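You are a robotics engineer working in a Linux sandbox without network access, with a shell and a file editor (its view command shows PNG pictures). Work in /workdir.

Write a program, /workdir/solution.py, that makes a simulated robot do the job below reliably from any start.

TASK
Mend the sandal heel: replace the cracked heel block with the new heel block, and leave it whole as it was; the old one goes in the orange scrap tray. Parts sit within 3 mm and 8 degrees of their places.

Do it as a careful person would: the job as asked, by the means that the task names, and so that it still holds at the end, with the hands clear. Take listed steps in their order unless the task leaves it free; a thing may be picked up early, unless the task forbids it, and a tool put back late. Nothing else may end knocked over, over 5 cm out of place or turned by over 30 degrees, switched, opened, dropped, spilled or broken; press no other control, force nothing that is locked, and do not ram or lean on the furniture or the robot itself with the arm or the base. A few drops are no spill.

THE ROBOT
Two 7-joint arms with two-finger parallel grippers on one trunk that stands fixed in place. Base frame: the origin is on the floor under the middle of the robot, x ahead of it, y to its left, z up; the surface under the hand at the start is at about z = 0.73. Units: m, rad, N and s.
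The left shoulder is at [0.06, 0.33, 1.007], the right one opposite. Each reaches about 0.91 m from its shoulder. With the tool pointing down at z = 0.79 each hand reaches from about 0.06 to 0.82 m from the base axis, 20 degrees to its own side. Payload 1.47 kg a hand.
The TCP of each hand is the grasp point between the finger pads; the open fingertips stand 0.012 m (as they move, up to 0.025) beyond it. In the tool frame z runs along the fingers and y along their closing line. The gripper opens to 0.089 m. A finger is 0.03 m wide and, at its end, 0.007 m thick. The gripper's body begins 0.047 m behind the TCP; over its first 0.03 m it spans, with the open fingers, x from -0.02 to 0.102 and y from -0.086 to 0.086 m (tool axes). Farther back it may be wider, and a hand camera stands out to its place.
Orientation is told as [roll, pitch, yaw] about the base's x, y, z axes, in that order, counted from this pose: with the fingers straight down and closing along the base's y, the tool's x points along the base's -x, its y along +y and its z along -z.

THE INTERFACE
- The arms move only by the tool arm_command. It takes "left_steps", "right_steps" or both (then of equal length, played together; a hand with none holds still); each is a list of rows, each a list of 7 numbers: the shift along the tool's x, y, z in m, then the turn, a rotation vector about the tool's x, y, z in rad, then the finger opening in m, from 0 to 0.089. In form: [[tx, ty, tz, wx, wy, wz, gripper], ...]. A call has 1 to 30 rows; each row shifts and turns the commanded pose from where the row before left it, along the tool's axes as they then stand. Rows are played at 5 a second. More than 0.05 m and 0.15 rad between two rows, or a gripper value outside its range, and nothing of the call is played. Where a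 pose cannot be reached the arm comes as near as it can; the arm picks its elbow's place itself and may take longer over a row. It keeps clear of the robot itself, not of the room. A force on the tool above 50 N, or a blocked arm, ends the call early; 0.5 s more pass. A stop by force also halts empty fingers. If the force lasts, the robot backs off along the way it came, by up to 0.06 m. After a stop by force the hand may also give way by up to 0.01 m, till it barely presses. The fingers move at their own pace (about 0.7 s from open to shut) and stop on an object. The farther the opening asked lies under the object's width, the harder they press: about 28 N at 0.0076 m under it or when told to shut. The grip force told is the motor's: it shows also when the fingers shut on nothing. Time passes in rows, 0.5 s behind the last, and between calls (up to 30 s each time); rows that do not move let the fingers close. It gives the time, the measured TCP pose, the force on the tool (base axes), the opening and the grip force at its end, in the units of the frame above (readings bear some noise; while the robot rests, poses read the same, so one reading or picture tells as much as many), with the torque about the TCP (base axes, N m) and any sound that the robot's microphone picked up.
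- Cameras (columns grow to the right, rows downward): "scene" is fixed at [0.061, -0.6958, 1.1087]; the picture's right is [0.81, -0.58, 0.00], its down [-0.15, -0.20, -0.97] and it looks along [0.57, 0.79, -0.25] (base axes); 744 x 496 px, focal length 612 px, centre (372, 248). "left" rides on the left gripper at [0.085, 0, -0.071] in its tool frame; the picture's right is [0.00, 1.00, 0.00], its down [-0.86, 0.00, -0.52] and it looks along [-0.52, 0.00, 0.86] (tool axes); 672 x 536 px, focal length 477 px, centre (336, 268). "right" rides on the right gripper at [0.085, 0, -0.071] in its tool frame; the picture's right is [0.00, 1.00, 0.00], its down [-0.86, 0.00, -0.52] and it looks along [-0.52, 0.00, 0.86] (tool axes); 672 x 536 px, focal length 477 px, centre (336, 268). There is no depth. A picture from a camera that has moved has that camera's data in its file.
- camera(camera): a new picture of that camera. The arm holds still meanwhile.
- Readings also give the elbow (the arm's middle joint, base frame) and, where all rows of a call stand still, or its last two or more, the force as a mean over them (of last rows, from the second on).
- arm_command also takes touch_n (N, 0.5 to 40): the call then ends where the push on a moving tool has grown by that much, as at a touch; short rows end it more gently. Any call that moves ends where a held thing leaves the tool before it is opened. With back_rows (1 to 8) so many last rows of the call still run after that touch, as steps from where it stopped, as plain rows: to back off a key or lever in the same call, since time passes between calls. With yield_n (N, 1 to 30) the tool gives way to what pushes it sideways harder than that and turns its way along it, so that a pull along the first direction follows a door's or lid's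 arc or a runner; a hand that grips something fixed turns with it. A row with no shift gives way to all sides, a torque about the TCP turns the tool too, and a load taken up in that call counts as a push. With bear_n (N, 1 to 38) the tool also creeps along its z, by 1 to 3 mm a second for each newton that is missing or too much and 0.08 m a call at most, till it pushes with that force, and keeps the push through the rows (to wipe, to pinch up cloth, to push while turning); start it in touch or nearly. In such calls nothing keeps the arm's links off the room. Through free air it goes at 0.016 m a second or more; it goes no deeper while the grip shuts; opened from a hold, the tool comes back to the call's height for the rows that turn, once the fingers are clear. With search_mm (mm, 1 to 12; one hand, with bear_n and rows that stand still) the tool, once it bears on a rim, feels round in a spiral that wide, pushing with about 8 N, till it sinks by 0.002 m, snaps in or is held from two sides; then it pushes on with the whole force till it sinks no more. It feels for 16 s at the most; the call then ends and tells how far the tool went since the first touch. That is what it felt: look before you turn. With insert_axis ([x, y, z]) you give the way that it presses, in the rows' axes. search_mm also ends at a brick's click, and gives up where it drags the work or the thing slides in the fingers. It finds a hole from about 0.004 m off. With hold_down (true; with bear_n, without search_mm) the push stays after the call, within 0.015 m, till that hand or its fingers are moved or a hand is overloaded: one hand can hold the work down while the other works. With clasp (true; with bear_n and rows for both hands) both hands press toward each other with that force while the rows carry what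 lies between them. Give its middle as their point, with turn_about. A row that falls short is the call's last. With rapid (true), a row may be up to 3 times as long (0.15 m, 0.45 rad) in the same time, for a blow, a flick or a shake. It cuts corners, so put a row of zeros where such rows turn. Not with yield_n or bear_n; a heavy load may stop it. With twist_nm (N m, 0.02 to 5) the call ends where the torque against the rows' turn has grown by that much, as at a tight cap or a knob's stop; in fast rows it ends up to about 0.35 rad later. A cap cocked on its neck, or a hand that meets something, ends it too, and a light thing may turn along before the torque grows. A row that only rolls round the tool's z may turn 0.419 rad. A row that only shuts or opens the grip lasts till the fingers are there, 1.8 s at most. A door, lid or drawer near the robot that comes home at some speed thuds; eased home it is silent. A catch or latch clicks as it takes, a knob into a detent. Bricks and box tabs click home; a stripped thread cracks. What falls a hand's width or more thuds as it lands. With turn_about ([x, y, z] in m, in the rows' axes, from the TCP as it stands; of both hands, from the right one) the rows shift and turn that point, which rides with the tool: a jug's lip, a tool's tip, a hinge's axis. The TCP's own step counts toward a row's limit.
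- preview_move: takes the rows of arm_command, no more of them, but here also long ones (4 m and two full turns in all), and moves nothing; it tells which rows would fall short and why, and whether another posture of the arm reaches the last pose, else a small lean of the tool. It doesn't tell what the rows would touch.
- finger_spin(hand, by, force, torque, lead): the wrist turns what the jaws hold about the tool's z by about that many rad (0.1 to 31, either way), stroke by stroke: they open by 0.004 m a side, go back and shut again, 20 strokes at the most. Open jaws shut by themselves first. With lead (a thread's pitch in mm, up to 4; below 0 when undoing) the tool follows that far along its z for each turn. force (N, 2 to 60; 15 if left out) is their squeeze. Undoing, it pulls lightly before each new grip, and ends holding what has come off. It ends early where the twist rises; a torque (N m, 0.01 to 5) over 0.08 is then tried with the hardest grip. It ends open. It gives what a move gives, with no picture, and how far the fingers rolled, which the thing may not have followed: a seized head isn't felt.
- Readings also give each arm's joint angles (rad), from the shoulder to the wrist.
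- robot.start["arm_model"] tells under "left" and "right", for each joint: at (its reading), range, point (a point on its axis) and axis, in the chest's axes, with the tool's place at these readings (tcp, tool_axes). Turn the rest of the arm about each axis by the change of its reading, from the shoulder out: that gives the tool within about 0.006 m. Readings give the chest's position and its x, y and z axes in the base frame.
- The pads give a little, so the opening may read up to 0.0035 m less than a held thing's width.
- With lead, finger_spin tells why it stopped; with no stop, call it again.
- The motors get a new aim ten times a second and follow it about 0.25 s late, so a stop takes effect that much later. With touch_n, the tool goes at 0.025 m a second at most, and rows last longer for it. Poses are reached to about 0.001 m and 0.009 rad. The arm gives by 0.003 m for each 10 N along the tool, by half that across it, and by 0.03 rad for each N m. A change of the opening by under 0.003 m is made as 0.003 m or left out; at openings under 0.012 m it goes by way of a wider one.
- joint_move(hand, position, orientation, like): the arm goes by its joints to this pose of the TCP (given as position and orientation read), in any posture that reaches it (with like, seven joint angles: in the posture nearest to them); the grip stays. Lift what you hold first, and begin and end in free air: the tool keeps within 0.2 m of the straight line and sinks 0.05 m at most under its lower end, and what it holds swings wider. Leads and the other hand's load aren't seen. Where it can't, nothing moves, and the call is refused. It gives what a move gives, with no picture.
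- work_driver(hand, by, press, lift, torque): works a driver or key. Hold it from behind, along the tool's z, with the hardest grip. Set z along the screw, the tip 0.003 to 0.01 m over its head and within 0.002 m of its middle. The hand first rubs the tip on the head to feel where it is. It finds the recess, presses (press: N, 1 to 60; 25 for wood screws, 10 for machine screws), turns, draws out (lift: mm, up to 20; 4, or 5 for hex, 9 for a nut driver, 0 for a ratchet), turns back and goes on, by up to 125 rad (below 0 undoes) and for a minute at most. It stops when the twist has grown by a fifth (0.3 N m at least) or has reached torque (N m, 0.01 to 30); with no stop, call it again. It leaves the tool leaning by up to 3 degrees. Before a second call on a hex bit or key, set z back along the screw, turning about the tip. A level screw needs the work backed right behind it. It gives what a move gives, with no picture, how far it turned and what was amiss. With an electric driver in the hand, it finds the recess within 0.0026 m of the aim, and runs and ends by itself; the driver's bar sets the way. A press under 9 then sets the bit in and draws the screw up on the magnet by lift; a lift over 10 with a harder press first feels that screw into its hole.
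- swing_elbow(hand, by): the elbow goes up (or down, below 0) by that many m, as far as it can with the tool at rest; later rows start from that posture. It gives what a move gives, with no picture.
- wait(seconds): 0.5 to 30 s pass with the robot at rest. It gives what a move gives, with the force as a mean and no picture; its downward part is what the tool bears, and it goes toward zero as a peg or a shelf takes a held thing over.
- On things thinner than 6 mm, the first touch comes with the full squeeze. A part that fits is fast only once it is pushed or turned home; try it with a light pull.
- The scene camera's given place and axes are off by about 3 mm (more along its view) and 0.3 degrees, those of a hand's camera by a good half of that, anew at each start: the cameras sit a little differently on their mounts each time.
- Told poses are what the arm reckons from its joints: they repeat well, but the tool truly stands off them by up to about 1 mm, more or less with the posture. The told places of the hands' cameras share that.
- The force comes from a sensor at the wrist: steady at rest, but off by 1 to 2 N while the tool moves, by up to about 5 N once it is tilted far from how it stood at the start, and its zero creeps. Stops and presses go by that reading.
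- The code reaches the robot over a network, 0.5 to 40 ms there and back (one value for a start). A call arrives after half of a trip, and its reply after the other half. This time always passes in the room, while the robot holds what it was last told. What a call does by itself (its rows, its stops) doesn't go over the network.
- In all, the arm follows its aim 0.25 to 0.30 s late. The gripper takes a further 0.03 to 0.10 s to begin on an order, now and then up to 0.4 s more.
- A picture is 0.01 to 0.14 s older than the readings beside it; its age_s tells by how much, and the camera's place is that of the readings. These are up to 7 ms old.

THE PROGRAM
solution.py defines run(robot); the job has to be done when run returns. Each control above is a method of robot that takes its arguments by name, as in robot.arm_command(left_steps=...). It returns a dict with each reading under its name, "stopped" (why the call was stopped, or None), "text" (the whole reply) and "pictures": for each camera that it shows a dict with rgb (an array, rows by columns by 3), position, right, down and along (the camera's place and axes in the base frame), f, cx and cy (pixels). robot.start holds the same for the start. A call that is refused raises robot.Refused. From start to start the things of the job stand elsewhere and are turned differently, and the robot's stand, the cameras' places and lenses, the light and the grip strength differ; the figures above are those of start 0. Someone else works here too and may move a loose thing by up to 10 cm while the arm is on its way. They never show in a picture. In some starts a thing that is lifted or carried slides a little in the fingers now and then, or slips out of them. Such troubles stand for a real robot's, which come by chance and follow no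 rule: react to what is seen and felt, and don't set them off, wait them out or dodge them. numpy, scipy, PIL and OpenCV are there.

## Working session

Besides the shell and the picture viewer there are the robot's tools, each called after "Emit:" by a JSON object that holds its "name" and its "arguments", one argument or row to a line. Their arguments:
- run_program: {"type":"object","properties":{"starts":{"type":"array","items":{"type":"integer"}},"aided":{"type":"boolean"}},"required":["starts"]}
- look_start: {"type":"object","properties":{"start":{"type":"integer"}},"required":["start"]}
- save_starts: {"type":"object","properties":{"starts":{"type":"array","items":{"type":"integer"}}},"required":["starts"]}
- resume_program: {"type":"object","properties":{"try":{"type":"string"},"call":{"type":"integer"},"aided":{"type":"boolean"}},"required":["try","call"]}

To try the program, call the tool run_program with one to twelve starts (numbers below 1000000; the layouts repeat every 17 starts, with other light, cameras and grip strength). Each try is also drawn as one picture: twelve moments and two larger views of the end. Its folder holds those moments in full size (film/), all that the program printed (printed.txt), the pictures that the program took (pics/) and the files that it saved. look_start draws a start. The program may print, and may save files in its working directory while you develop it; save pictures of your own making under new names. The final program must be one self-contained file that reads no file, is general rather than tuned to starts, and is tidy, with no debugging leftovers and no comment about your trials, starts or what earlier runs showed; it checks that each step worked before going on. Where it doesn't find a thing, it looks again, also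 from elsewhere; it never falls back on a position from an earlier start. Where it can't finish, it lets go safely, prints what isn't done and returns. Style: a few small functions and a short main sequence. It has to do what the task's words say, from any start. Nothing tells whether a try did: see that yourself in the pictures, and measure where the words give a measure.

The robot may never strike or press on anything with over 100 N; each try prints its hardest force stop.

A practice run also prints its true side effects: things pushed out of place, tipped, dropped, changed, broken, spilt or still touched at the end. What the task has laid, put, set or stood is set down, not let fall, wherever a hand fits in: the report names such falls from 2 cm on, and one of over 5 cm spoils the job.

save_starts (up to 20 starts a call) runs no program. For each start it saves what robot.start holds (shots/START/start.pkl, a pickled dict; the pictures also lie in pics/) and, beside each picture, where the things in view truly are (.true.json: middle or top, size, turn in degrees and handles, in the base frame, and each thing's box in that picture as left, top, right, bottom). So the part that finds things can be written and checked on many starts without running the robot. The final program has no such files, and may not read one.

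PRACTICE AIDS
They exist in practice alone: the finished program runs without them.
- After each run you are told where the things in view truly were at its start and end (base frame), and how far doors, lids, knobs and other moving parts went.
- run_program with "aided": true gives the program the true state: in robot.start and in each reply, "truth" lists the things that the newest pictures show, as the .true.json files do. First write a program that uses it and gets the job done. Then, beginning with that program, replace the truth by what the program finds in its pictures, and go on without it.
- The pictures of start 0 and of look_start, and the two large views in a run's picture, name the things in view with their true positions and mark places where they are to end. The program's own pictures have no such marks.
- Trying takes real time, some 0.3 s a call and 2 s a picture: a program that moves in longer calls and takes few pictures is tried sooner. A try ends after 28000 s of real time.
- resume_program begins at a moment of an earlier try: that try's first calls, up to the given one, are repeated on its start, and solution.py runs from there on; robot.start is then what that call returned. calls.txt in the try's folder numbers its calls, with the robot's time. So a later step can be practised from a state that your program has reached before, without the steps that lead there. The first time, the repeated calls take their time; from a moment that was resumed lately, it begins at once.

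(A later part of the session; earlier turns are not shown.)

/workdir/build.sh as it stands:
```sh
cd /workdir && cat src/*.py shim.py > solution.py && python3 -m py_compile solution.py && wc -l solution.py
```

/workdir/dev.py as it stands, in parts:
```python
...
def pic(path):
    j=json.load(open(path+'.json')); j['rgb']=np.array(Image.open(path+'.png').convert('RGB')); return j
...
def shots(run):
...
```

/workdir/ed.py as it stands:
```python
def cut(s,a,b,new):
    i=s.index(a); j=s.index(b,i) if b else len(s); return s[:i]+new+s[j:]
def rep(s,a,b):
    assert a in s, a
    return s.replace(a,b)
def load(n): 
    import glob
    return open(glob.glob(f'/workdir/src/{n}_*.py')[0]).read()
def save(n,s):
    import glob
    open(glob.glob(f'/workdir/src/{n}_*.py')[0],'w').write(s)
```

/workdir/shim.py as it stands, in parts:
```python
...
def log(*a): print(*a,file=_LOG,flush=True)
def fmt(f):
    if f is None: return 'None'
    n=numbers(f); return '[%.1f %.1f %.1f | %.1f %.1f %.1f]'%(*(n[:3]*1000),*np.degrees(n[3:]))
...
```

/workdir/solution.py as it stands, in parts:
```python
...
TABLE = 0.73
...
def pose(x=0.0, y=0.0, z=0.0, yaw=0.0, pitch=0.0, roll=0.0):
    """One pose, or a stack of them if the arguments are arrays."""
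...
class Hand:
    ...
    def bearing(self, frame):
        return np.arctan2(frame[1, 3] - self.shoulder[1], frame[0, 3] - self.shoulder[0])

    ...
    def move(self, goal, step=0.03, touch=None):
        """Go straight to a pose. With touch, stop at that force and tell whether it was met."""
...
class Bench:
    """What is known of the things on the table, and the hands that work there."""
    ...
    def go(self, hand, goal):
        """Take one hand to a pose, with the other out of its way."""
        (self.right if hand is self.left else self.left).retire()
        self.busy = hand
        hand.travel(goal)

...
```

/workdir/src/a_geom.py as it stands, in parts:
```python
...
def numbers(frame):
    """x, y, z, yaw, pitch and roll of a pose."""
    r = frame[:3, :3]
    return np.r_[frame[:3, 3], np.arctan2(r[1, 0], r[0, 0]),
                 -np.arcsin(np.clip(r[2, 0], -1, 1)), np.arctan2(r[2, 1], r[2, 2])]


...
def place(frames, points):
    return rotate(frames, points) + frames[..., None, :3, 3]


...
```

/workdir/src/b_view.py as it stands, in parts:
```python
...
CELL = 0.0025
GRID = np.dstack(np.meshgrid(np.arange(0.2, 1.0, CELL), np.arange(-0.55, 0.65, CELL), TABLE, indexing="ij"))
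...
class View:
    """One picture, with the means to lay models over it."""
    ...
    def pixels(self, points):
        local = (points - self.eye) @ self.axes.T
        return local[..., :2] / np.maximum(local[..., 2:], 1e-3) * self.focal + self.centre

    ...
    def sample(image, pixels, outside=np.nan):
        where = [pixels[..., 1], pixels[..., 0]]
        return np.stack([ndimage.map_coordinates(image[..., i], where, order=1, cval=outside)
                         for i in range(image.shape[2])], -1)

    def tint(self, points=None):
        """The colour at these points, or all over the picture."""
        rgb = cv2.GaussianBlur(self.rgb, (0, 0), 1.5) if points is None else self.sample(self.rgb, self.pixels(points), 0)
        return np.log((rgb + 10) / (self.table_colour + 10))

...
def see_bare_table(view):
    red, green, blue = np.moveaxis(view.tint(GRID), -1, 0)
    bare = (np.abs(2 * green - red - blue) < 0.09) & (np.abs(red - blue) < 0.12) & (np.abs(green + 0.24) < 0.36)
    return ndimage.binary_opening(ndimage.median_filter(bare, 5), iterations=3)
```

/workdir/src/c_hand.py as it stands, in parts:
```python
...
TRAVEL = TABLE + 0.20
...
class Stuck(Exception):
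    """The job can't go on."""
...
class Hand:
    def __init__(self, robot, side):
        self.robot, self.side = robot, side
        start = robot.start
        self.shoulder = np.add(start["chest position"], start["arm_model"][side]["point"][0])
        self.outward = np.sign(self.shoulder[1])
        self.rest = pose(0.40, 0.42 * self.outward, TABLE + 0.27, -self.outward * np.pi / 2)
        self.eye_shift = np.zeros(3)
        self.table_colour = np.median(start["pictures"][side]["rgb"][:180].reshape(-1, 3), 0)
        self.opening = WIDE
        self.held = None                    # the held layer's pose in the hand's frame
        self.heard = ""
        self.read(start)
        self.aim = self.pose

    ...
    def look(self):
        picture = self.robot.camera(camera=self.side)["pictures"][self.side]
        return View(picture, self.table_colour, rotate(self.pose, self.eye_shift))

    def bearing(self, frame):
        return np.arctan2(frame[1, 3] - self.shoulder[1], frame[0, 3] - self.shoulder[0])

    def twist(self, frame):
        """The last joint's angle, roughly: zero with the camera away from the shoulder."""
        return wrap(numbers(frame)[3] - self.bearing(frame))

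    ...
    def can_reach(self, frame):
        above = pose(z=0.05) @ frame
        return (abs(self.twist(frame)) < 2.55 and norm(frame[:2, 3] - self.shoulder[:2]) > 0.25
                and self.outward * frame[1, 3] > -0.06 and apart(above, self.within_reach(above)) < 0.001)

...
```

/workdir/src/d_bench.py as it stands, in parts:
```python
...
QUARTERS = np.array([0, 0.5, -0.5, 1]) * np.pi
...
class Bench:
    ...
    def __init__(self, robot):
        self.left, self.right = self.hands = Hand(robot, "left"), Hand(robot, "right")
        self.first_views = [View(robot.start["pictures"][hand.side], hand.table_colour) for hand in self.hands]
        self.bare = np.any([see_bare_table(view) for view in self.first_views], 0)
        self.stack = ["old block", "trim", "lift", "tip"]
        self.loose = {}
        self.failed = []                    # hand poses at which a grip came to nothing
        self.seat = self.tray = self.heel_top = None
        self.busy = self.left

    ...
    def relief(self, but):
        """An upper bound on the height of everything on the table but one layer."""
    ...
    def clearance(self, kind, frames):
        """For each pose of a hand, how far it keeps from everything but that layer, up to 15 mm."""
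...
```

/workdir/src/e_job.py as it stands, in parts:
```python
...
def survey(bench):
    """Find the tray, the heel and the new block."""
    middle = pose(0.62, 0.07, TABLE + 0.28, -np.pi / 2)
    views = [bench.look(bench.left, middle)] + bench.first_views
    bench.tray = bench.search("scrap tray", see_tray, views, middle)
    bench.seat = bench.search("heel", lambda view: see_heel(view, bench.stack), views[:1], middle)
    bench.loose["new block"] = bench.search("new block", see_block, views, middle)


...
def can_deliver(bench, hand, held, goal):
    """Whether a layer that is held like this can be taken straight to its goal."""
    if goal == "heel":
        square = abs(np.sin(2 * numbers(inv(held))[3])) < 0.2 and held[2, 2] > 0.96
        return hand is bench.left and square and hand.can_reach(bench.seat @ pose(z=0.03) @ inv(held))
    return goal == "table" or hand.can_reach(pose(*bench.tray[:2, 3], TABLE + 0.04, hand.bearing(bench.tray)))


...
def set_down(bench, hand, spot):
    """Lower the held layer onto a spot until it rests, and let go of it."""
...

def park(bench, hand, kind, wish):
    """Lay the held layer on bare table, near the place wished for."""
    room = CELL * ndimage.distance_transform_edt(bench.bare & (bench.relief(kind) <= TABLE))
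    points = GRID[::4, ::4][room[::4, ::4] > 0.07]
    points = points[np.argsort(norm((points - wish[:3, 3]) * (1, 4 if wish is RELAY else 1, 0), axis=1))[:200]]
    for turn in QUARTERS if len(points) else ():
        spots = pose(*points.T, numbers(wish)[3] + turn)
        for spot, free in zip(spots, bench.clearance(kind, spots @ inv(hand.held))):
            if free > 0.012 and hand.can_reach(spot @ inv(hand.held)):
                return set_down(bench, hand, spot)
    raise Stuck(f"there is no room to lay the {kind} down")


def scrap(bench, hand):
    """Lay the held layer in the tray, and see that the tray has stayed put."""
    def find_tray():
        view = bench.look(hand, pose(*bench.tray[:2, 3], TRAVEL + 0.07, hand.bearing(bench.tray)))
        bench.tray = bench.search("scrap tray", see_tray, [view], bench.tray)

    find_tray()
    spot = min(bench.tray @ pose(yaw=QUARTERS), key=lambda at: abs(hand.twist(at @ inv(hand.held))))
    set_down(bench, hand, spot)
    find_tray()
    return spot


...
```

View /workdir/runs/019_start17/film.png

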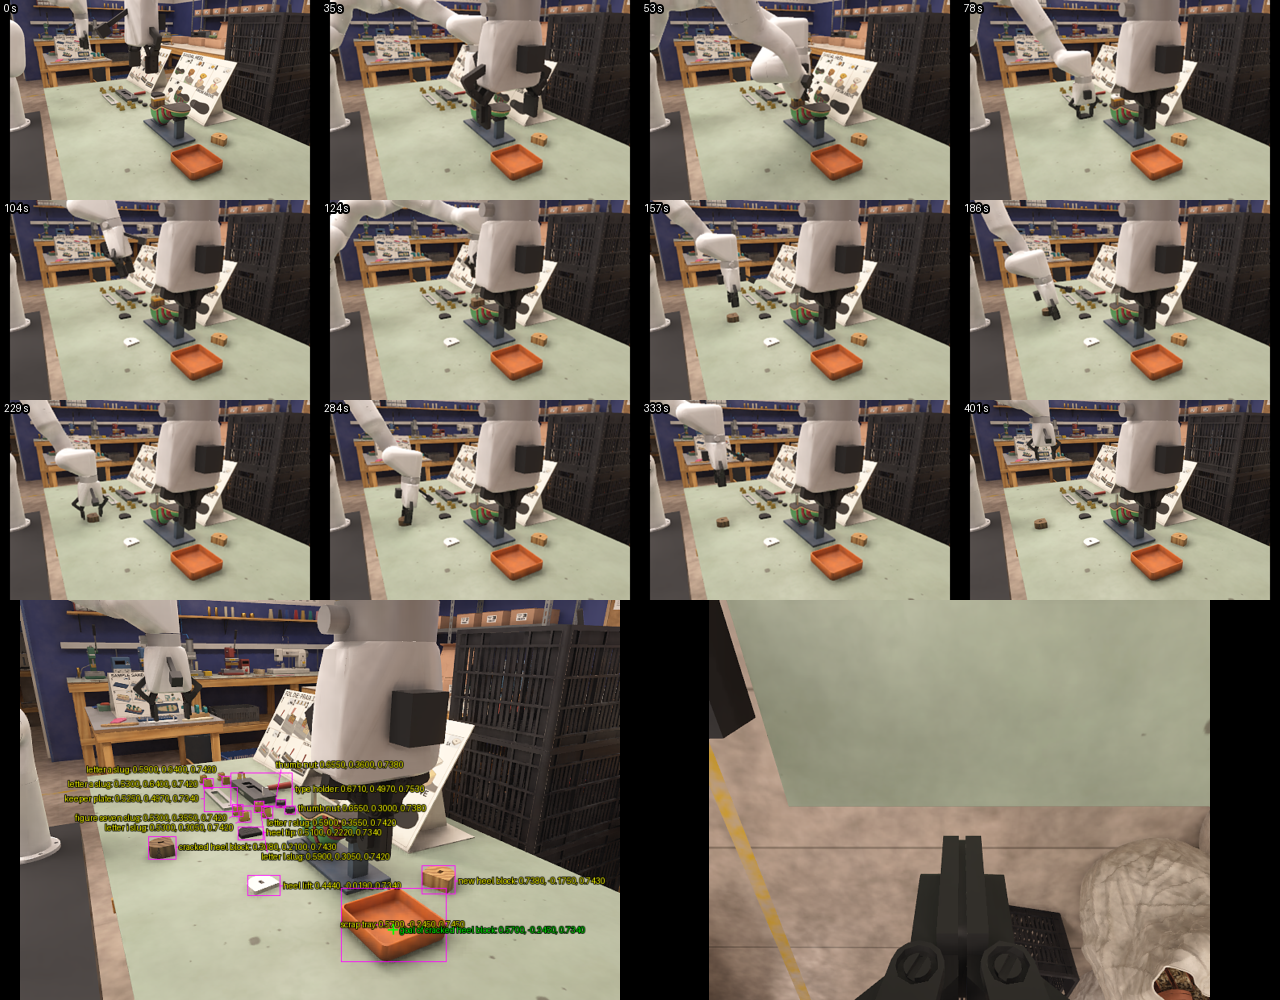

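```bash
cd /workdir && cat > t16.py <<'E'
from dev import *
run=sys.argv[1]
tc={c:np.median(pic(f'{run}/pics/000_{c}')['rgb'][:180].reshape(-1,3),0) for c in('left','right')}
print(tc)
vs=[View(pic(f'{run}/pics/000_{c}'),tc[c]) for c in tc]
S=list(shots(run))
vs+=[s['view']() for s in S[:4]]
ims=[];bare=np.zeros(GRID.shape[:2],bool)
for v in vs:
    im=v.sample(v.rgb,v.pixels(GRID),0); b=see_bare_table(v); bare|=b
    o=im.copy(); o[b]=o[b]*.5+np.array([0,0,120])
    ims.append(np.vstack([im[::-1,::-1],o[::-1,::-1]]))
    t=v.tint(np.array([[.45,.16,.73],[.4,0,.73],[.4,-.2,.73],[.5,.22,.73]])); print(np.c_[2*t[:,1]-t[:,0]-t[:,2],t[:,0]-t[:,2],t[:,1]].round(2).tolist())
Image.fromarray(np.vstack([np.hstack(ims[:3]),np.hstack(ims[3:])]).astype(np.uint8)).save('o.png')
E
python3 t16.py runs/019_start17
```

```text
{'left': array([148., 152., 130.]), 'right': array([195., 194., 165.])}
[[-0.17, -0.12, -2.79], [-0.17, -0.12, -2.79], [-0.17, -0.12, -2.79], [-0.17, -0.12, -2.79]]
[[-0.15, -0.16, -3.02], [-0.0, -0.01, 0.04], [0.01, 0.0, -0.03], [-0.15, -0.16, -3.02]]
[[0.0, -0.01, 0.13], [-0.17, -0.12, -2.79], [-0.17, -0.12, -2.79], [0.02, -0.0, 0.08]]
[[-0.17, -0.12, -2.79], [0.01, -0.01, 0.14], [-0.13, 0.01, -1.23], [-0.17, -0.12, -2.79]]
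[[0.01, -0.0, 0.2], [-0.17, -0.12, -2.79], [-0.17, -0.12, -2.79], [0.02, -0.0, 0.16]]
[[-0.03, -0.03, 0.3], [0.01, -0.01, 0.22], [-0.11, 0.02, -1.05], [-0.17, -0.12, -2.79]]
```

View /workdir/o.png

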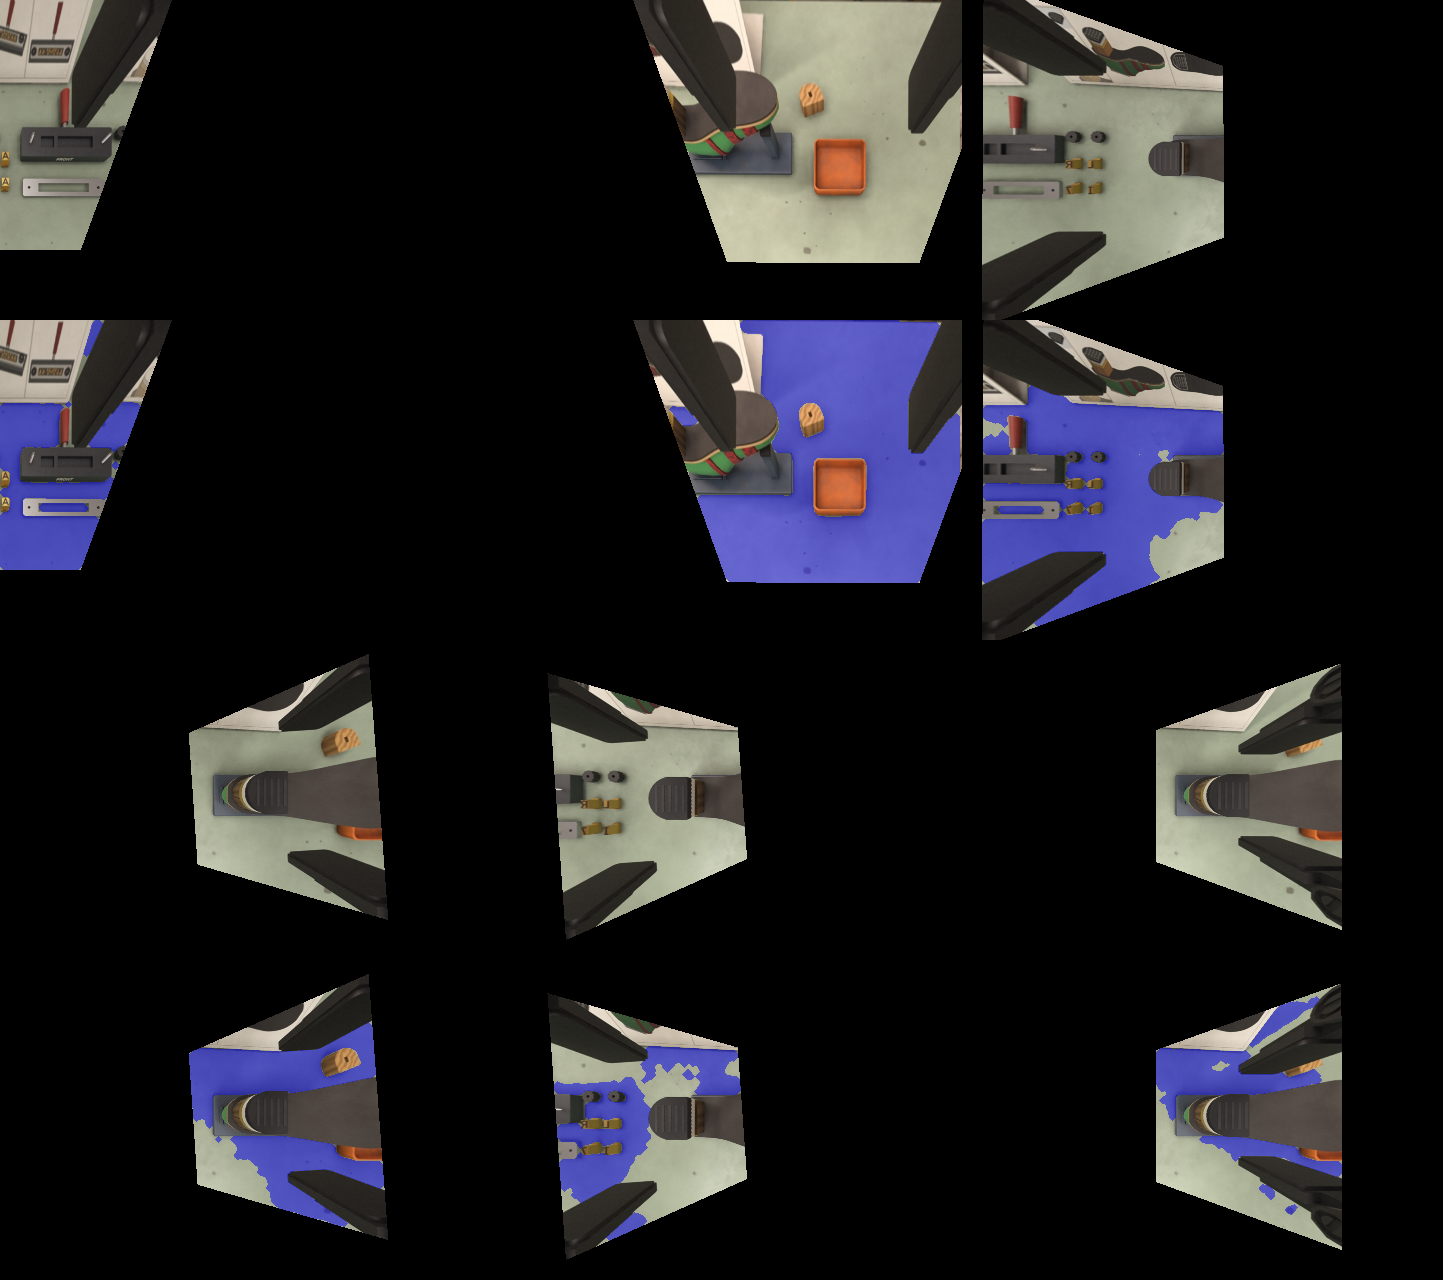

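```bash
cd /workdir && ls shots | tr '\n' ' '; python3 - <<'E'
import pickle,glob,numpy as np
for f in sorted(glob.glob('shots/*/start.pkl'),key=lambda f:int(f.split('/')[1])):
    s=pickle.load(open(f,'rb'))
    print(f.split('/')[1],s['left_position'],s['left_orientation'],s['right_position'],s['right_orientation'],[np.median(s['pictures'][c]['rgb'][:180].reshape(-1,3),0).astype(int).tolist() for c in('left','right')])
E
head -5 runs/019_start17/log.txt | cut -c1-250; cat runs/019_start17/pics/000_left.json
```

```text
0 1 10 11 12 13 14 15 16 2 3 4 5 6 7 8 9 0 [0.3608, 0.1522, 1.1171] [0.0, 0.0, 0.0] [0.3701, -0.1274, 1.0708] [0.0, 0.0, 0.0] [[197, 204, 179], [187, 193, 166]]
1 [0.3905, 0.248, 1.111] [0.0, 0.001, -0.002] [0.3775, -0.1035, 1.1384] [0.001, 0.0, -0.002] [[167, 175, 152], [163, 181, 166]]
2 [0.4269, 0.2796, 1.0478] [0.0, 0.0, -0.002] [0.3867, -0.0634, 1.1003] [0.0, 0.0, -0.002] [[181, 195, 179], [217, 230, 210]]
3 [0.3607, 0.152, 1.1299] [0.0, 0.0, -0.002] [0.4228, -0.1881, 1.0459] [0.0, -0.002, -0.002] [[204, 218, 194], [196, 216, 200]]
4 [0.3682, 0.2804, 1.1374] [0.0, 0.0, 0.0] [0.3874, -0.054, 1.0644] [0.0, 0.0, 0.0] [[183, 193, 172], [163, 167, 149]]
5 [0.4007, 0.2316, 1.1088] [0.0, 0.0, 0.002] [0.378, -0.1019, 1.1283] [0.0, 0.0, 0.0] [[166, 179, 161], [182, 190, 167]]
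6 [0.3811, 0.2615, 1.0706] [-0.005, -0.002, 0.0] [0.4471, -0.1197, 1.045] [0.0, 0.001, 0.0] [[192, 210, 186], [173, 184, 162]]
7 [0.352, 0.1719, 1.1436] [0.0, 0.0, -0.003] [0.3698, -0.1282, 1.1049] [0.0, 0.0, 0.0] [[194, 206, 188], [183, 201, 181]]
8 [0.348, 0.1795, 1.0983] [0.0, 0.002, 0.0] [0.3773, -0.1054, 1.1282] [0.0, 0.0, -0.002] [[184, 192, 165], [249, 254, 219]]
9 [0.3699, 0.2786, 1.1442] [0.002, 0.0, 0.002] [0.3829, -0.0828, 1.066] [0.0, 0.0, 0.0] [[211, 215, 189], [178, 186, 161]]
10 [0.3952, 0.2411, 1.0992] [0.0, -0.002, 0.0] [0.3642, -0.1438, 1.1347] [0.002, 0.0, 0.0] [[168, 172, 143], [157, 171, 154]]
11 [0.3511, 0.1727, 1.1168] [0.002, 0.0, -0.002] [0.3772, -0.1055, 1.1289] [0.0, 0.0, -0.002] [[187, 197, 177], [158, 176, 162]]
12 [0.3847, 0.257, 1.1071] [0.002, -0.002, 0.0] [0.4514, -0.1037, 1.054] [0.0, -0.002, 0.0] [[173, 178, 153], [185, 194, 164]]
13 [0.3912, 0.2469, 1.0776] [0.0, 0.0, -0.001] [0.3826, -0.0831, 1.1104] [0.002, -0.002, 0.0] [[192, 198, 170], [176, 179, 153]]
14 [0.4729, 0.3602, 1.0535] [0.0, 0.0, 0.0] [0.4611, -0.0404, 1.1214] [0.0, 0.0, 0.0] [[170, 185, 166], [231, 234, 204]]
15 [0.3743, 0.2722, 1.1096] [0.0, 0.0, 0.0] [0.38, -0.0944, 1.0854] [-0.002, 0.002, -0.002] [[193, 202, 179], [162, 166, 146]]
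16 [0.4029, 0.228, 1.0468] [0.0, 0.0, 0.0] [0.3883, -0.0485, 1.0908] [0.0, 0.0, 0.0] [[168, 176, 148], [182, 192, 164]]
1 t3 R survey>look>go>retire>travel>move 12  [0.4001, -0.4205, 1.0004] [-0.003, 0.004, -1.567] F [0.1, 0.2, 0.1] w 0.0887 el 1.26 j7 -1.4  
2 t5 R survey>look>go>retire>travel 0 {'hand': 'right', 'by': 0.3} [0.4002, -0.4197, 1.0003] [-0.002, 0.005, -1.564] F [0.1, 0.3, 0.3] w 0.0887 el 1.3 j7 -1.801  ['right hand out of reach, approached as far as the arm can: row 1']
3 t11 L survey>look>go>travel>move 30  [0.6005, 0.1415, 1.0118] [0.0, -0.005, 2.124] F [-0.1, 0.4, 0.4] w 0.0887 el 1.26 j7 -0.597  
4 t13 L survey>look>go>travel>move 4  [0.6208, 0.07, 1.0108] [0.005, 0.001, 1.574] F [-0.1, -0.5, 0.2] w 0.0887 el 1.23 j7 -1.009  
5 t14 L survey>look>go>travel 0 {'hand': 'left', 'by': 0.3} [0.6207, 0.0707, 1.0103] [0.005, 0.003, 1.578] F [0.0, -0.2, 0.2] w 0.0887 el 1.23 j7 -1.007  ['left hand out of reach, approached as far as the arm can: row 1']
{"position": [0.3616, 0.6728, 1.0939], "right": [0.001, 1.0, 0.0002], "down": [0.8556, -0.001, 0.5176], "along": [0.5176, -0.0003, -0.8556], "f": 476.7, "cx": 336.0, "cy": 268.0, "age_s": 0.024}
```

Emit:
{"name": "save_starts", "arguments": {
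  "starts": [17,100,101,102,103,104,105,106,107,108,109,110,111,112,113,114,115,116,117,118]
}}

```text
shots/17: start.pkl, pics/000_scene.true.json, pics/000_right.true.json, pics/000_left.true.json
shots/100: start.pkl, pics/000_scene.true.json, pics/000_right.true.json, pics/000_left.true.json
shots/101: start.pkl, pics/000_scene.true.json, pics/000_right.true.json, pics/000_left.true.json
shots/102: start.pkl, pics/000_scene.true.json, pics/000_right.true.json, pics/000_left.true.json
shots/103: start.pkl, pics/000_scene.true.json, pics/000_right.true.json, pics/000_left.true.json
shots/104: start.pkl, pics/000_scene.true.json, pics/000_right.true.json, pics/000_left.true.json
shots/105: start.pkl, pics/000_scene.true.json, pics/000_right.true.json, pics/000_left.true.json
shots/106: start.pkl, pics/000_scene.true.json, pics/000_right.true.json, pics/000_left.true.json
shots/107: start.pkl, pics/000_scene.true.json, pics/000_right.true.json, pics/000_left.true.json
shots/108: start.pkl, pics/000_scene.true.json, pics/000_right.true.json, pics/000_left.true.json
shots/109: start.pkl, pics/000_scene.true.json, pics/000_right.true.json, pics/000_left.true.json
shots/110: start.pkl, pics/000_scene.true.json, pics/000_right.true.json, pics/000_left.true.json
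shots/111: start.pkl, pics/000_scene.true.json, pics/000_right.true.json, pics/000_left.true.json
shots/112: start.pkl, pics/000_scene.true.json, pics/000_right.true.json, pics/000_left.true.json
shots/113: start.pkl, pics/000_scene.true.json, pics/000_right.true.json, pics/000_left.true.json
shots/114: start.pkl, pics/000_scene.true.json, pics/000_right.true.json, pics/000_left.true.json
shots/115: start.pkl, pics/000_scene.true.json, pics/000_right.true.json, pics/000_left.true.json
shots/116: start.pkl, pics/000_scene.true.json, pics/000_right.true.json, pics/000_left.true.json
shots/117: start.pkl, pics/000_scene.true.json, pics/000_right.true.json, pics/000_left.true.json
shots/118: start.pkl, pics/000_scene.true.json, pics/000_right.true.json, pics/000_left.true.json
```

Emit:
{"name": "save_starts", "arguments": {
  "starts": [119,120,121,122,123,124,125,126,127,128,129,130,131,132,133,134,135,136,137,138]
}}

```text
shots/119: start.pkl, pics/000_scene.true.json, pics/000_right.true.json, pics/000_left.true.json
shots/120: start.pkl, pics/000_scene.true.json, pics/000_right.true.json, pics/000_left.true.json
shots/121: start.pkl, pics/000_scene.true.json, pics/000_right.true.json, pics/000_left.true.json
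shots/122: start.pkl, pics/000_scene.true.json, pics/000_right.true.json, pics/000_left.true.json
shots/123: start.pkl, pics/000_scene.true.json, pics/000_right.true.json, pics/000_left.true.json
shots/124: start.pkl, pics/000_scene.true.json, pics/000_right.true.json, pics/000_left.true.json
shots/125: start.pkl, pics/000_scene.true.json, pics/000_right.true.json, pics/000_left.true.json
shots/126: start.pkl, pics/000_scene.true.json, pics/000_right.true.json, pics/000_left.true.json
shots/127: start.pkl, pics/000_scene.true.json, pics/000_right.true.json, pics/000_left.true.json
shots/128: start.pkl, pics/000_scene.true.json, pics/000_right.true.json, pics/000_left.true.json
shots/129: start.pkl, pics/000_scene.true.json, pics/000_right.true.json, pics/000_left.true.json
shots/130: start.pkl, pics/000_scene.true.json, pics/000_right.true.json, pics/000_left.true.json
shots/131: start.pkl, pics/000_scene.true.json, pics/000_right.true.json, pics/000_left.true.json
shots/132: start.pkl, pics/000_scene.true.json, pics/000_right.true.json, pics/000_left.true.json
shots/133: start.pkl, pics/000_scene.true.json, pics/000_right.true.json, pics/000_left.true.json
shots/134: start.pkl, pics/000_scene.true.json, pics/000_right.true.json, pics/000_left.true.json
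shots/135: start.pkl, pics/000_scene.true.json, pics/000_right.true.json, pics/000_left.true.json
shots/136: start.pkl, pics/000_scene.true.json, pics/000_right.true.json, pics/000_left.true.json
shots/137: start.pkl, pics/000_scene.true.json, pics/000_right.true.json, pics/000_left.true.json
shots/138: start.pkl, pics/000_scene.true.json, pics/000_right.true.json, pics/000_left.true.json
```

```bash
cd /workdir && python3 - <<'E'
import pickle,glob,numpy as np,json
for f in sorted(glob.glob('shots/*/start.pkl'),key=lambda f:int(f.split('/')[1]))[17:]:
    s=pickle.load(open(f,'rb'))
    print(f.split('/')[1],np.round(s['left_position'],2),np.round(s['right_position'],2),np.abs(s['left_orientation']+s['right_orientation']).max(),s['chest position'],[np.median(s['pictures'][c]['rgb'][:180].reshape(-1,3),0).astype(int).tolist() for c in('left','right')])
E
```

```text
17 [0.45 0.67 1.02] [ 0.42 -0.2   1.05] 0.004 [-0.0001, -0.0, 1.0071] [[148, 152, 130], [195, 194, 165]]
100 [0.34 0.2  1.11] [ 0.37 -0.13  1.14] 0.002 [-0.0001, -0.0003, 1.0071] [[166, 170, 142], [200, 203, 168]]
101 [0.36 0.29 1.11] [ 0.32 -0.04  1.15] 0.0 [0.0001, -0.0001, 1.007] [[180, 175, 145], [156, 163, 141]]
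102 [0.47 0.24 1.04] [ 0.35 -0.18  1.1 ] 0.001 [0.0, -0.0001, 1.007] [[181, 201, 190], [198, 213, 200]]
103 [0.38 0.26 1.12] [ 0.38 -0.09  1.15] 0.002 [0.0001, -0.0001, 1.0071] [[197, 210, 190], [177, 185, 164]]
104 [0.37 0.28 1.09] [ 0.37 -0.12  1.15] 0.004 [0.0, -0.0, 1.0069] [[143, 149, 132], [180, 184, 158]]
105 [0.41 0.21 1.08] [ 0.38 -0.11  1.14] 0.003 [0.0, 0.0001, 1.0071] [[136, 143, 125], [140, 150, 131]]
106 [0.44 0.3  1.05] [ 0.38 -0.1   1.15] 0.0 [-0.0001, -0.0, 1.007] [[204, 207, 179], [190, 199, 175]]
107 [0.39 0.25 1.09] [ 0.38 -0.08  1.1 ] 0.002 [0.0, 0.0001, 1.007] [[171, 183, 165], [169, 183, 164]]
108 [0.38 0.27 1.11] [ 0.37 -0.13  1.11] 0.002 [0.0001, 0.0001, 1.007] [[172, 181, 166], [168, 172, 161]]
109 [0.38 0.26 1.07] [ 0.37 -0.12  1.15] 0.002 [0.0001, 0.0001, 1.007] [[186, 194, 167], [174, 178, 152]]
110 [0.41 0.21 1.07] [ 0.45 -0.1   1.05] 0.002 [-0.0, 0.0001, 1.007] [[193, 205, 178], [203, 206, 178]]
111 [0.32 0.23 1.14] [ 0.39 -0.07  1.14] 0.002 [-0.0, 0.0001, 1.007] [[181, 182, 156], [191, 200, 177]]
112 [0.34 0.19 1.15] [ 0.37 -0.13  1.15] 0.002 [0.0001, 0.0001, 1.007] [[184, 202, 182], [198, 218, 201]]
113 [0.35 0.18 1.13] [ 0.37 -0.14  1.13] 0.002 [0.0001, 0.0001, 1.0069] [[214, 219, 191], [187, 183, 156]]
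114 [0.39 0.25 1.08] [ 0.38 -0.09  1.15] 0.002 [-0.0, -0.0001, 1.007] [[176, 186, 166], [175, 180, 156]]
115 [0.38 0.26 1.13] [ 0.38 -0.1   1.09] 0.002 [-0.0002, 0.0, 1.007] [[203, 209, 173], [231, 236, 199]]
116 [0.37 0.28 1.11] [ 0.46 -0.02  1.09] 0.002 [-0.0, -0.0, 1.007] [[177, 180, 150], [180, 184, 152]]
117 [0.42 0.2  1.05] [ 0.39 -0.07  1.05] 0.002 [-0.0001, 0.0, 1.0068] [[173, 176, 151], [168, 185, 165]]
118 [0.32 0.22 1.15] [ 0.39 -0.07  1.11] 0.002 [-0.0, -0.0001, 1.007] [[207, 213, 189], [187, 190, 165]]
119 [0.42 0.2  1.05] [ 0.44 -0.15  1.04] 0.003 [0.0001, -0.0001, 1.007] [[198, 200, 174], [186, 191, 165]]
120 [0.38 0.27 1.15] [ 0.37 -0.12  1.11] 0.005 [-0.0, 0.0, 1.007] [[202, 209, 179], [185, 181, 148]]
121 [0.41 0.22 1.05] [ 0.37 -0.12  1.13] 0.005 [0.0001, -0.0, 1.0068] [[184, 181, 145], [157, 160, 133]]
122 [0.41 0.21 1.08] [ 0.36 -0.16  1.11] 0.002 [0.0, 0.0, 1.007] [[160, 170, 150], [181, 201, 176]]
123 [0.38 0.27 1.15] [ 0.49 -0.09  1.09] 0.002 [-0.0001, 0.0, 1.007] [[193, 205, 184], [205, 221, 198]]
124 [0.39 0.25 1.12] [ 0.37 -0.13  1.12] 0.005 [-0.0001, 0.0001, 1.0071] [[171, 186, 171], [173, 180, 159]]
125 [0.33 0.22 1.14] [ 0.38 -0.09  1.09] 0.002 [-0.0, -0.0001, 1.007] [[183, 185, 160], [204, 212, 187]]
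126 [0.37 0.27 1.1 ] [ 0.38 -0.11  1.07] 0.002 [0.0, -0.0002, 1.0071] [[186, 196, 174], [174, 186, 166]]
127 [0.38 0.26 1.06] [ 0.38 -0.11  1.08] 0.002 [-0.0001, 0.0001, 1.007] [[194, 202, 176], [185, 200, 178]]
128 [0.38 0.26 1.13] [ 0.39 -0.05  1.09] 0.001 [0.0001, 0.0, 1.0068] [[170, 169, 145], [187, 191, 164]]
129 [0.42 0.2  1.06] [ 0.45 -0.11  1.05] 0.002 [-0.0001, 0.0001, 1.0071] [[172, 160, 131], [160, 173, 153]]
130 [0.42 0.19 1.05] [ 0.37 -0.13  1.11] 0.0 [0.0, 0.0001, 1.0072] [[192, 201, 180], [162, 156, 132]]
131 [0.4  0.31 1.1 ] [ 0.45 -0.1   1.04] 0.002 [-0.0, -0.0, 1.0071] [[198, 201, 174], [171, 181, 162]]
132 [0.41 0.32 1.05] [ 0.5  -0.09  1.07] 0.002 [0.0001, 0.0, 1.007] [[187, 208, 188], [160, 178, 164]]
133 [0.38 0.26 1.07] [ 0.39 -0.03  1.08] 0.002 [-0.0001, -0.0, 1.007] [[177, 187, 169], [202, 219, 196]]
134 [0.41 0.22 1.05] [ 0.37 -0.13  1.1 ] 0.002 [-0.0001, 0.0001, 1.0067] [[216, 214, 184], [151, 154, 135]]
135 [0.4  0.23 1.07] [ 0.44 -0.13  1.04] 0.004 [0.0001, 0.0001, 1.007] [[177, 189, 169], [171, 189, 174]]
136 [0.37 0.12 1.15] [ 0.37 -0.14  1.13] 0.005 [-0.0001, -0.0, 1.0072] [[197, 209, 195], [211, 220, 205]]
137 [0.38 0.26 1.08] [ 0.39 -0.07  1.09] 0.002 [0.0, 0.0002, 1.007] [[183, 191, 164], [205, 206, 174]]
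138 [0.35 0.17 1.12] [ 0.38 -0.1   1.07] 0.007 [0.0, -0.0001, 1.0069] [[188, 200, 177], [173, 178, 154]]
```

```bash
cd /workdir && cat > exp_reach.py <<'E'
def _run(robot):
    bench=Bench(robot)
    for hand in bench.hands:
        for x in (0.33,0.42,0.5):
            for y in (0.06,0.12,0.18):
                for tw in (0,1.5,-1.5):
                    at=pose(x,-hand.outward*y,TABLE+0.07); g=at@pose(yaw=hand.bearing(at)+tw)
                    try:
                        if tw==0: bench.go(hand,g)
                        else: hand.move(g)
                        ok='ok'
                    except Stuck as e: ok='BLOCKED'
                    log('R',hand.side,x,y,tw,ok,fmt(inv(g)@hand.pose),robot.last[hand.side+'_elbow'],robot.last[hand.side+'_joint angles'])
E
cat src/*.py shim.py exp_reach.py > solution.py
python3 - <<'E'
import pickle
s=pickle.load(open('/workdir/shots/0/start.pkl','rb')); print(s['arm_model']['left']['range'])
E
```

```text
[[-3.05433, 3.05433], [-2.02458, 2.05949], [-3.05433, 3.05433], [-0.05236, 3.15905], [-3.05433, 3.05433], [-1.65806, 3.10669], [-3.05433, 3.05433]]
```

Emit:
{"name": "run_program", "arguments": {
  "starts": [18],
  "aided": true
}}

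```text
start 18: the program ran to its end; ended at 276 s after 111 calls; force stops 0; side effects: none; picture: runs/022_start18/film.png
truly, at the start (base frame, m): new heel block middle [0.596, 0.12, 0.743], turned 28.0 degrees; heel trim middle [0.71, 0.182, 0.848], turned -90.0 degrees; heel lift middle [0.71, 0.182, 0.856], turned -90.0 degrees; heel tip middle [0.71, 0.182, 0.865], turned -90.0 degrees; cracked heel block middle [0.71, 0.182, 0.831], turned -90.0 degrees; orange scrap tray top [0.67, -0.145, 0.734], turned -90.0 degrees; scrap tray middle [0.67, -0.145, 0.745], turned -90.0 degrees; letter i slug middle [0.63, 0.405, 0.742], turned -90.0 degrees
truly, at the end (base frame, m): new heel block middle [0.596, 0.12, 0.743], turned 28.0 degrees; heel trim middle [0.71, 0.182, 0.848], turned -90.0 degrees; heel lift middle [0.71, 0.182, 0.856], turned -90.0 degrees; heel tip middle [0.71, 0.182, 0.865], turned -90.0 degrees; cracked heel block middle [0.71, 0.182, 0.831], turned -90.0 degrees; lasted sandal middle [0.71, 0.092, 0.804], turned -90.0 degrees; heeling cradle middle [0.71, 0.095, 0.777], turned -90.0 degrees; letter i slug middle [0.63, 0.405, 0.742], turned -90.0 degrees; letter l slug middle [0.69, 0.405, 0.742], turned -90.0 degrees; figure seven slug middle [0.63, 0.455, 0.742], turned -90.0 degrees; letter r slug middle [0.69, 0.455, 0.742], turned -90.0 degrees; thumb nut middle [0.755, 0.4, 0.738], turned 180.0 degrees; scrap tray middle [0.67, -0.145, 0.745], turned -90.0 degrees; thumb nut middle [0.755, 0.46, 0.738], turned 180.0 degrees; keeper plate middle [0.625, 0.597, 0.734], turned -90.0 degrees
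```

```bash
cd /workdir && grep "^R" runs/020_start18/log.txt | cut -c3-150
```

```text
grep: runs/020_start18/log.txt: No such file or directory
```

```bash
cd /workdir && grep "^R" runs/022_start18/log.txt | cut -c3-150 | awk '$4==0 || $5!="ok"'
```

```text
left 0.33 0.06 0 ok [-0.5 0.6 -0.4 | -0.1 0.1 -0.1] [0.1251, 0.2151, 1.274] [1.117, 0.283, -0.155, 2.22, 0.075, 0.646, -0.058]
left 0.33 0.12 0 ok [-0.2 0.7 -1.1 | -0.1 0.1 -0.1] [0.1491, 0.1901, 1.254] [0.998, 0.415, 0.031, 2.014, -0.017, 0.716, 0.009]
left 0.33 0.18 0 ok [-0.1 0.9 -0.8 | 0.0 -0.1 -0.2] [0.169, 0.1609, 1.2271] [0.962, 0.564, 0.136, 1.775, -0.098, 0.806, 0.059]
left 0.42 0.06 0 ok [-0.4 0.3 -1.8 | 0.1 -0.0 -0.1] [0.1891, 0.2171, 1.251] [0.667, 0.436, 0.166, 1.99, -0.103, 0.723, 0.072]
left 0.42 0.12 0 ok [-0.0 1.1 -1.0 | 0.0 0.2 -0.2] [0.216, 0.1978, 1.224] [0.625, 0.585, 0.307, 1.772, -0.223, 0.826, 0.143]
left 0.42 0.18 0 ok [0.1 0.7 -0.9 | -0.2 0.2 0.1] [0.2311, 0.1681, 1.1891] [0.682, 0.745, 0.354, 1.513, -0.297, 0.941, 0.169]
left 0.5 0.06 0 ok [0.2 0.2 -0.8 | 0.1 0.1 -0.0] [0.2421, 0.2232, 1.216] [0.456, 0.62, 0.318, 1.712, -0.244, 0.85, 0.157]
left 0.5 0.12 0 ok [0.1 0.6 -0.4 | -0.1 0.2 -0.0] [0.2341, 0.1731, 1.1899] [0.71, 0.731, 0.112, 1.489, -0.093, 0.932, 0.051]
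left 0.5 0.18 0 ok [0.3 0.5 -0.4 | 0.2 -0.0 -0.2] [0.2479, 0.146, 1.1462] [0.737, 0.909, 0.194, 1.185, -0.171, 1.063, 0.086]
right 0.33 0.06 0 ok [-0.0 -0.1 0.5 | 0.3 -0.2 0.0] [0.1929, -0.2642, 1.2651] [0.22, 0.379, 0.752, 2.208, -0.408, 0.689, 0.286]
right 0.33 0.12 0 ok [0.7 -0.2 1.0 | -0.2 0.1 -0.1] [0.2029, -0.222, 1.2449] [0.485, 0.489, 0.583, 1.995, -0.384, 0.768, 0.267]
right 0.33 0.18 0 ok [-0.1 0.4 0.5 | -0.1 0.1 -0.0] [0.1751, -0.1642, 1.2261] [0.916, 0.569, 0.194, 1.77, -0.143, 0.819, 0.094]
right 0.42 0.06 0 ok [0.8 0.0 0.6 | 0.1 0.0 0.1] [0.17, -0.2011, 1.2519] [0.887, 0.429, -0.066, 1.984, 0.042, 0.728, -0.031]
right 0.42 0.12 0 ok [0.6 0.0 0.1 | 0.1 0.1 -0.0] [0.1739, -0.165, 1.227] [0.997, 0.564, -0.115, 1.772, 0.084, 0.813, -0.058]
right 0.42 0.18 0 ok [0.8 1.1 0.6 | 0.1 0.2 -0.0] [0.175, -0.1292, 1.1939] [1.089, 0.717, -0.169, 1.515, 0.138, 0.925, -0.082]
right 0.5 0.06 0 ok [1.0 0.6 1.1 | 0.1 -0.2 0.1] [0.188, -0.162, 1.2169] [0.998, 0.618, -0.321, 1.712, 0.248, 0.848, -0.161]
right 0.5 0.12 0 ok [0.5 0.8 0.7 | 0.3 0.0 0.2] [0.194, -0.1342, 1.187] [1.038, 0.754, -0.319, 1.484, 0.271, 0.949, -0.159]
right 0.5 0.18 0 ok [0.8 0.8 1.3 | 0.2 -0.0 -0.1] [0.2041, -0.1081, 1.1439] [1.059, 0.925, -0.323, 1.18, 0.288, 1.08, -0.14]
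```

```bash
cd /workdir && python3 - <<'E'
import pickle
s=pickle.load(open('/workdir/shots/17/start.pkl','rb')); print(s['left_joint angles'],s['left_elbow'])
E
cat > t17.py <<'E'
from dev import *
ims=[]
for n in list(range(100,124)):
    s=pickle.load(open(f'shots/{n}/start.pkl','rb')); p=s['pictures']['left']
    v=View(p,np.median(p['rgb'][:180].reshape(-1,3),0))
    im=v.sample(v.rgb,v.pixels(GRID),0)
    red, green, blue = np.moveaxis(v.tint(GRID), -1, 0)
    def bare(hi): return ndimage.binary_opening(ndimage.median_filter((np.abs(2 * green - red - blue) < 0.09) & (np.abs(red - blue) < 0.12) & (green>-0.6)&(green<hi), 5), iterations=3)
    a,b=bare(.12),bare(.4)
    im[a]=im[a]*.5+(0,0,120); im[b&~a]=(255,0,0)
    ims.append(im[::-1,::-1][:290,20:340])
Image.fromarray(np.vstack([np.hstack(ims[i:i+6]) for i in range(0,24,6)]).astype(np.uint8)).resize((1440,870)).save('o.png')
E
python3 t17.py
```

```text
[-0.532, 0.131, -0.209, 1.724, 0.03, 1.288, 2.395] [0.131, 0.385, 1.2909]
```

View /workdir/o.png

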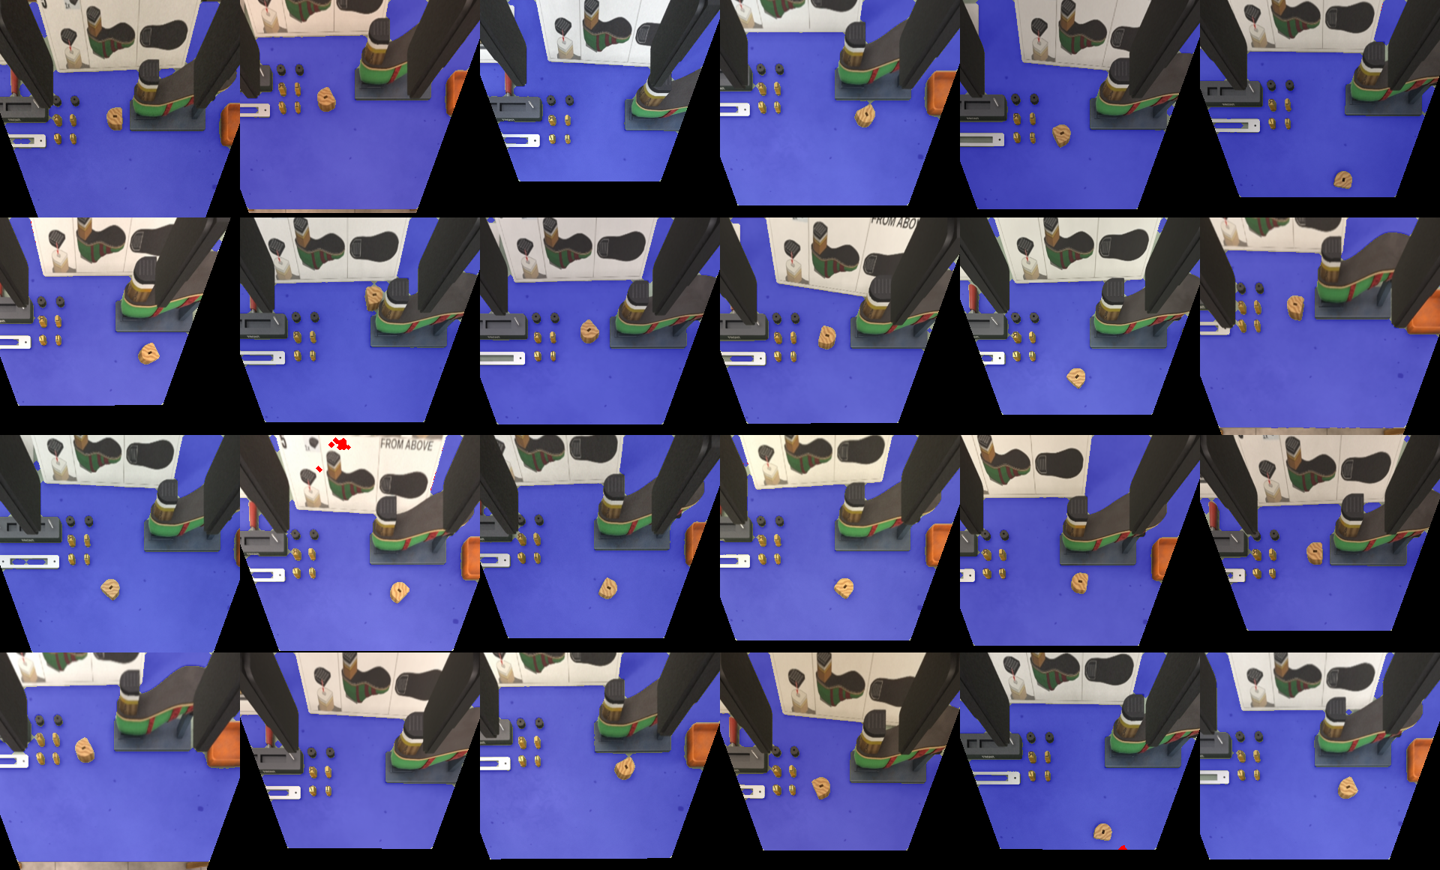

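```bash
cd /workdir && python3 - <<'E'
from ed import *
s=load('b')
s=rep(s,"(np.abs(green + 0.24) < 0.36)","(np.abs(green + 0.2) < 0.4)")
save('b',s)
s=load('c')
s=rep(s,'''        self.table_colour = np.median(start["pictures"][side]["rgb"][:180].reshape(-1, 3), 0)\n''','''        self.table_colour = None\n''')
s=rep(s,'''["pictures"][self.side]
''','''["pictures"][self.side]
        if self.table_colour is None:       # the top of a hand's first picture shows the table's empty front
            self.table_colour = np.median(picture["rgb"][:180], (0, 1))
''')
s=rep(s,"self.outward * frame[1, 3] > -0.06","self.outward * frame[1, 3] > -0.16")
s=rep(s,'''    def twist(self, frame):''','''    def over(self, frame, z):
        """The easiest pose at that height over a place."""
        return pose(*frame[:2, 3], z, self.bearing(frame))

    def twist(self, frame):''')
save('c',s)
s=load('d')
s=cut(s,"        self.first_views =","        self.stack =","        self.bare = np.zeros(GRID.shape[:2], bool)\n")
save('d',s)
s=load('e')
s=rep(s,'''    middle = pose(0.62, 0.07, TABLE + 0.28, -np.pi / 2)
    views = [bench.look(bench.left, middle)] + bench.first_views
''','''    views = [bench.look(hand, pose(0.38, 0.14 * hand.outward, TABLE + 0.4, np.pi)) for hand in (bench.right, bench.left)]
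    middle = pose(0.62, 0.07, TABLE + 0.28, -np.pi / 2)
    views.insert(0, bench.look(bench.left, middle))
''')
s=rep(s,"hand.can_reach(pose(*bench.tray[:2, 3], TABLE + 0.04, hand.bearing(bench.tray)))","hand.can_reach(hand.over(bench.tray, TABLE + 0.04) @ pose(x=0.02))")
s=rep(s,"bench.look(hand, pose(*bench.tray[:2, 3], TRAVEL + 0.07, hand.bearing(bench.tray)))","bench.look(hand, hand.over(bench.tray, TRAVEL + 0.07))")
s=cut(s,"def park(","def scrap(",'''def park(bench, hand, kind, wish):
    """Lay the held layer on bare table, near the place wished for and within reach of the same hands."""
    def hands_at(spot):
        return {each for each in bench.hands if each.can_reach(each.over(spot, TABLE + 0.02) @ pose(x=0.03))}

    room = CELL * ndimage.distance_transform_edt(bench.bare & (bench.relief(kind) <= TABLE))[::4, ::4]
    points, room = GRID[::4, ::4][room > 0.05], room[room > 0.05]
    points = points[np.argsort(norm(points[:, :2] - wish[:2, 3], axis=1) - 8 * np.minimum(room, 0.07))[:300]]
    for turn in QUARTERS if len(points) else ():
        spots = pose(*points.T, numbers(wish)[3] + turn)
        for spot, free in zip(spots, bench.clearance(kind, spots @ inv(hand.held))):
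            if free > 0.012 and hand.can_reach(spot @ inv(hand.held)) and hands_at(spot) >= hands_at(wish):
                return set_down(bench, hand, spot)
    raise Stuck(f"there is no room to lay the {kind} down")


''')
save('e',s)
E
./build.sh
```

```text
1071 solution.py
```

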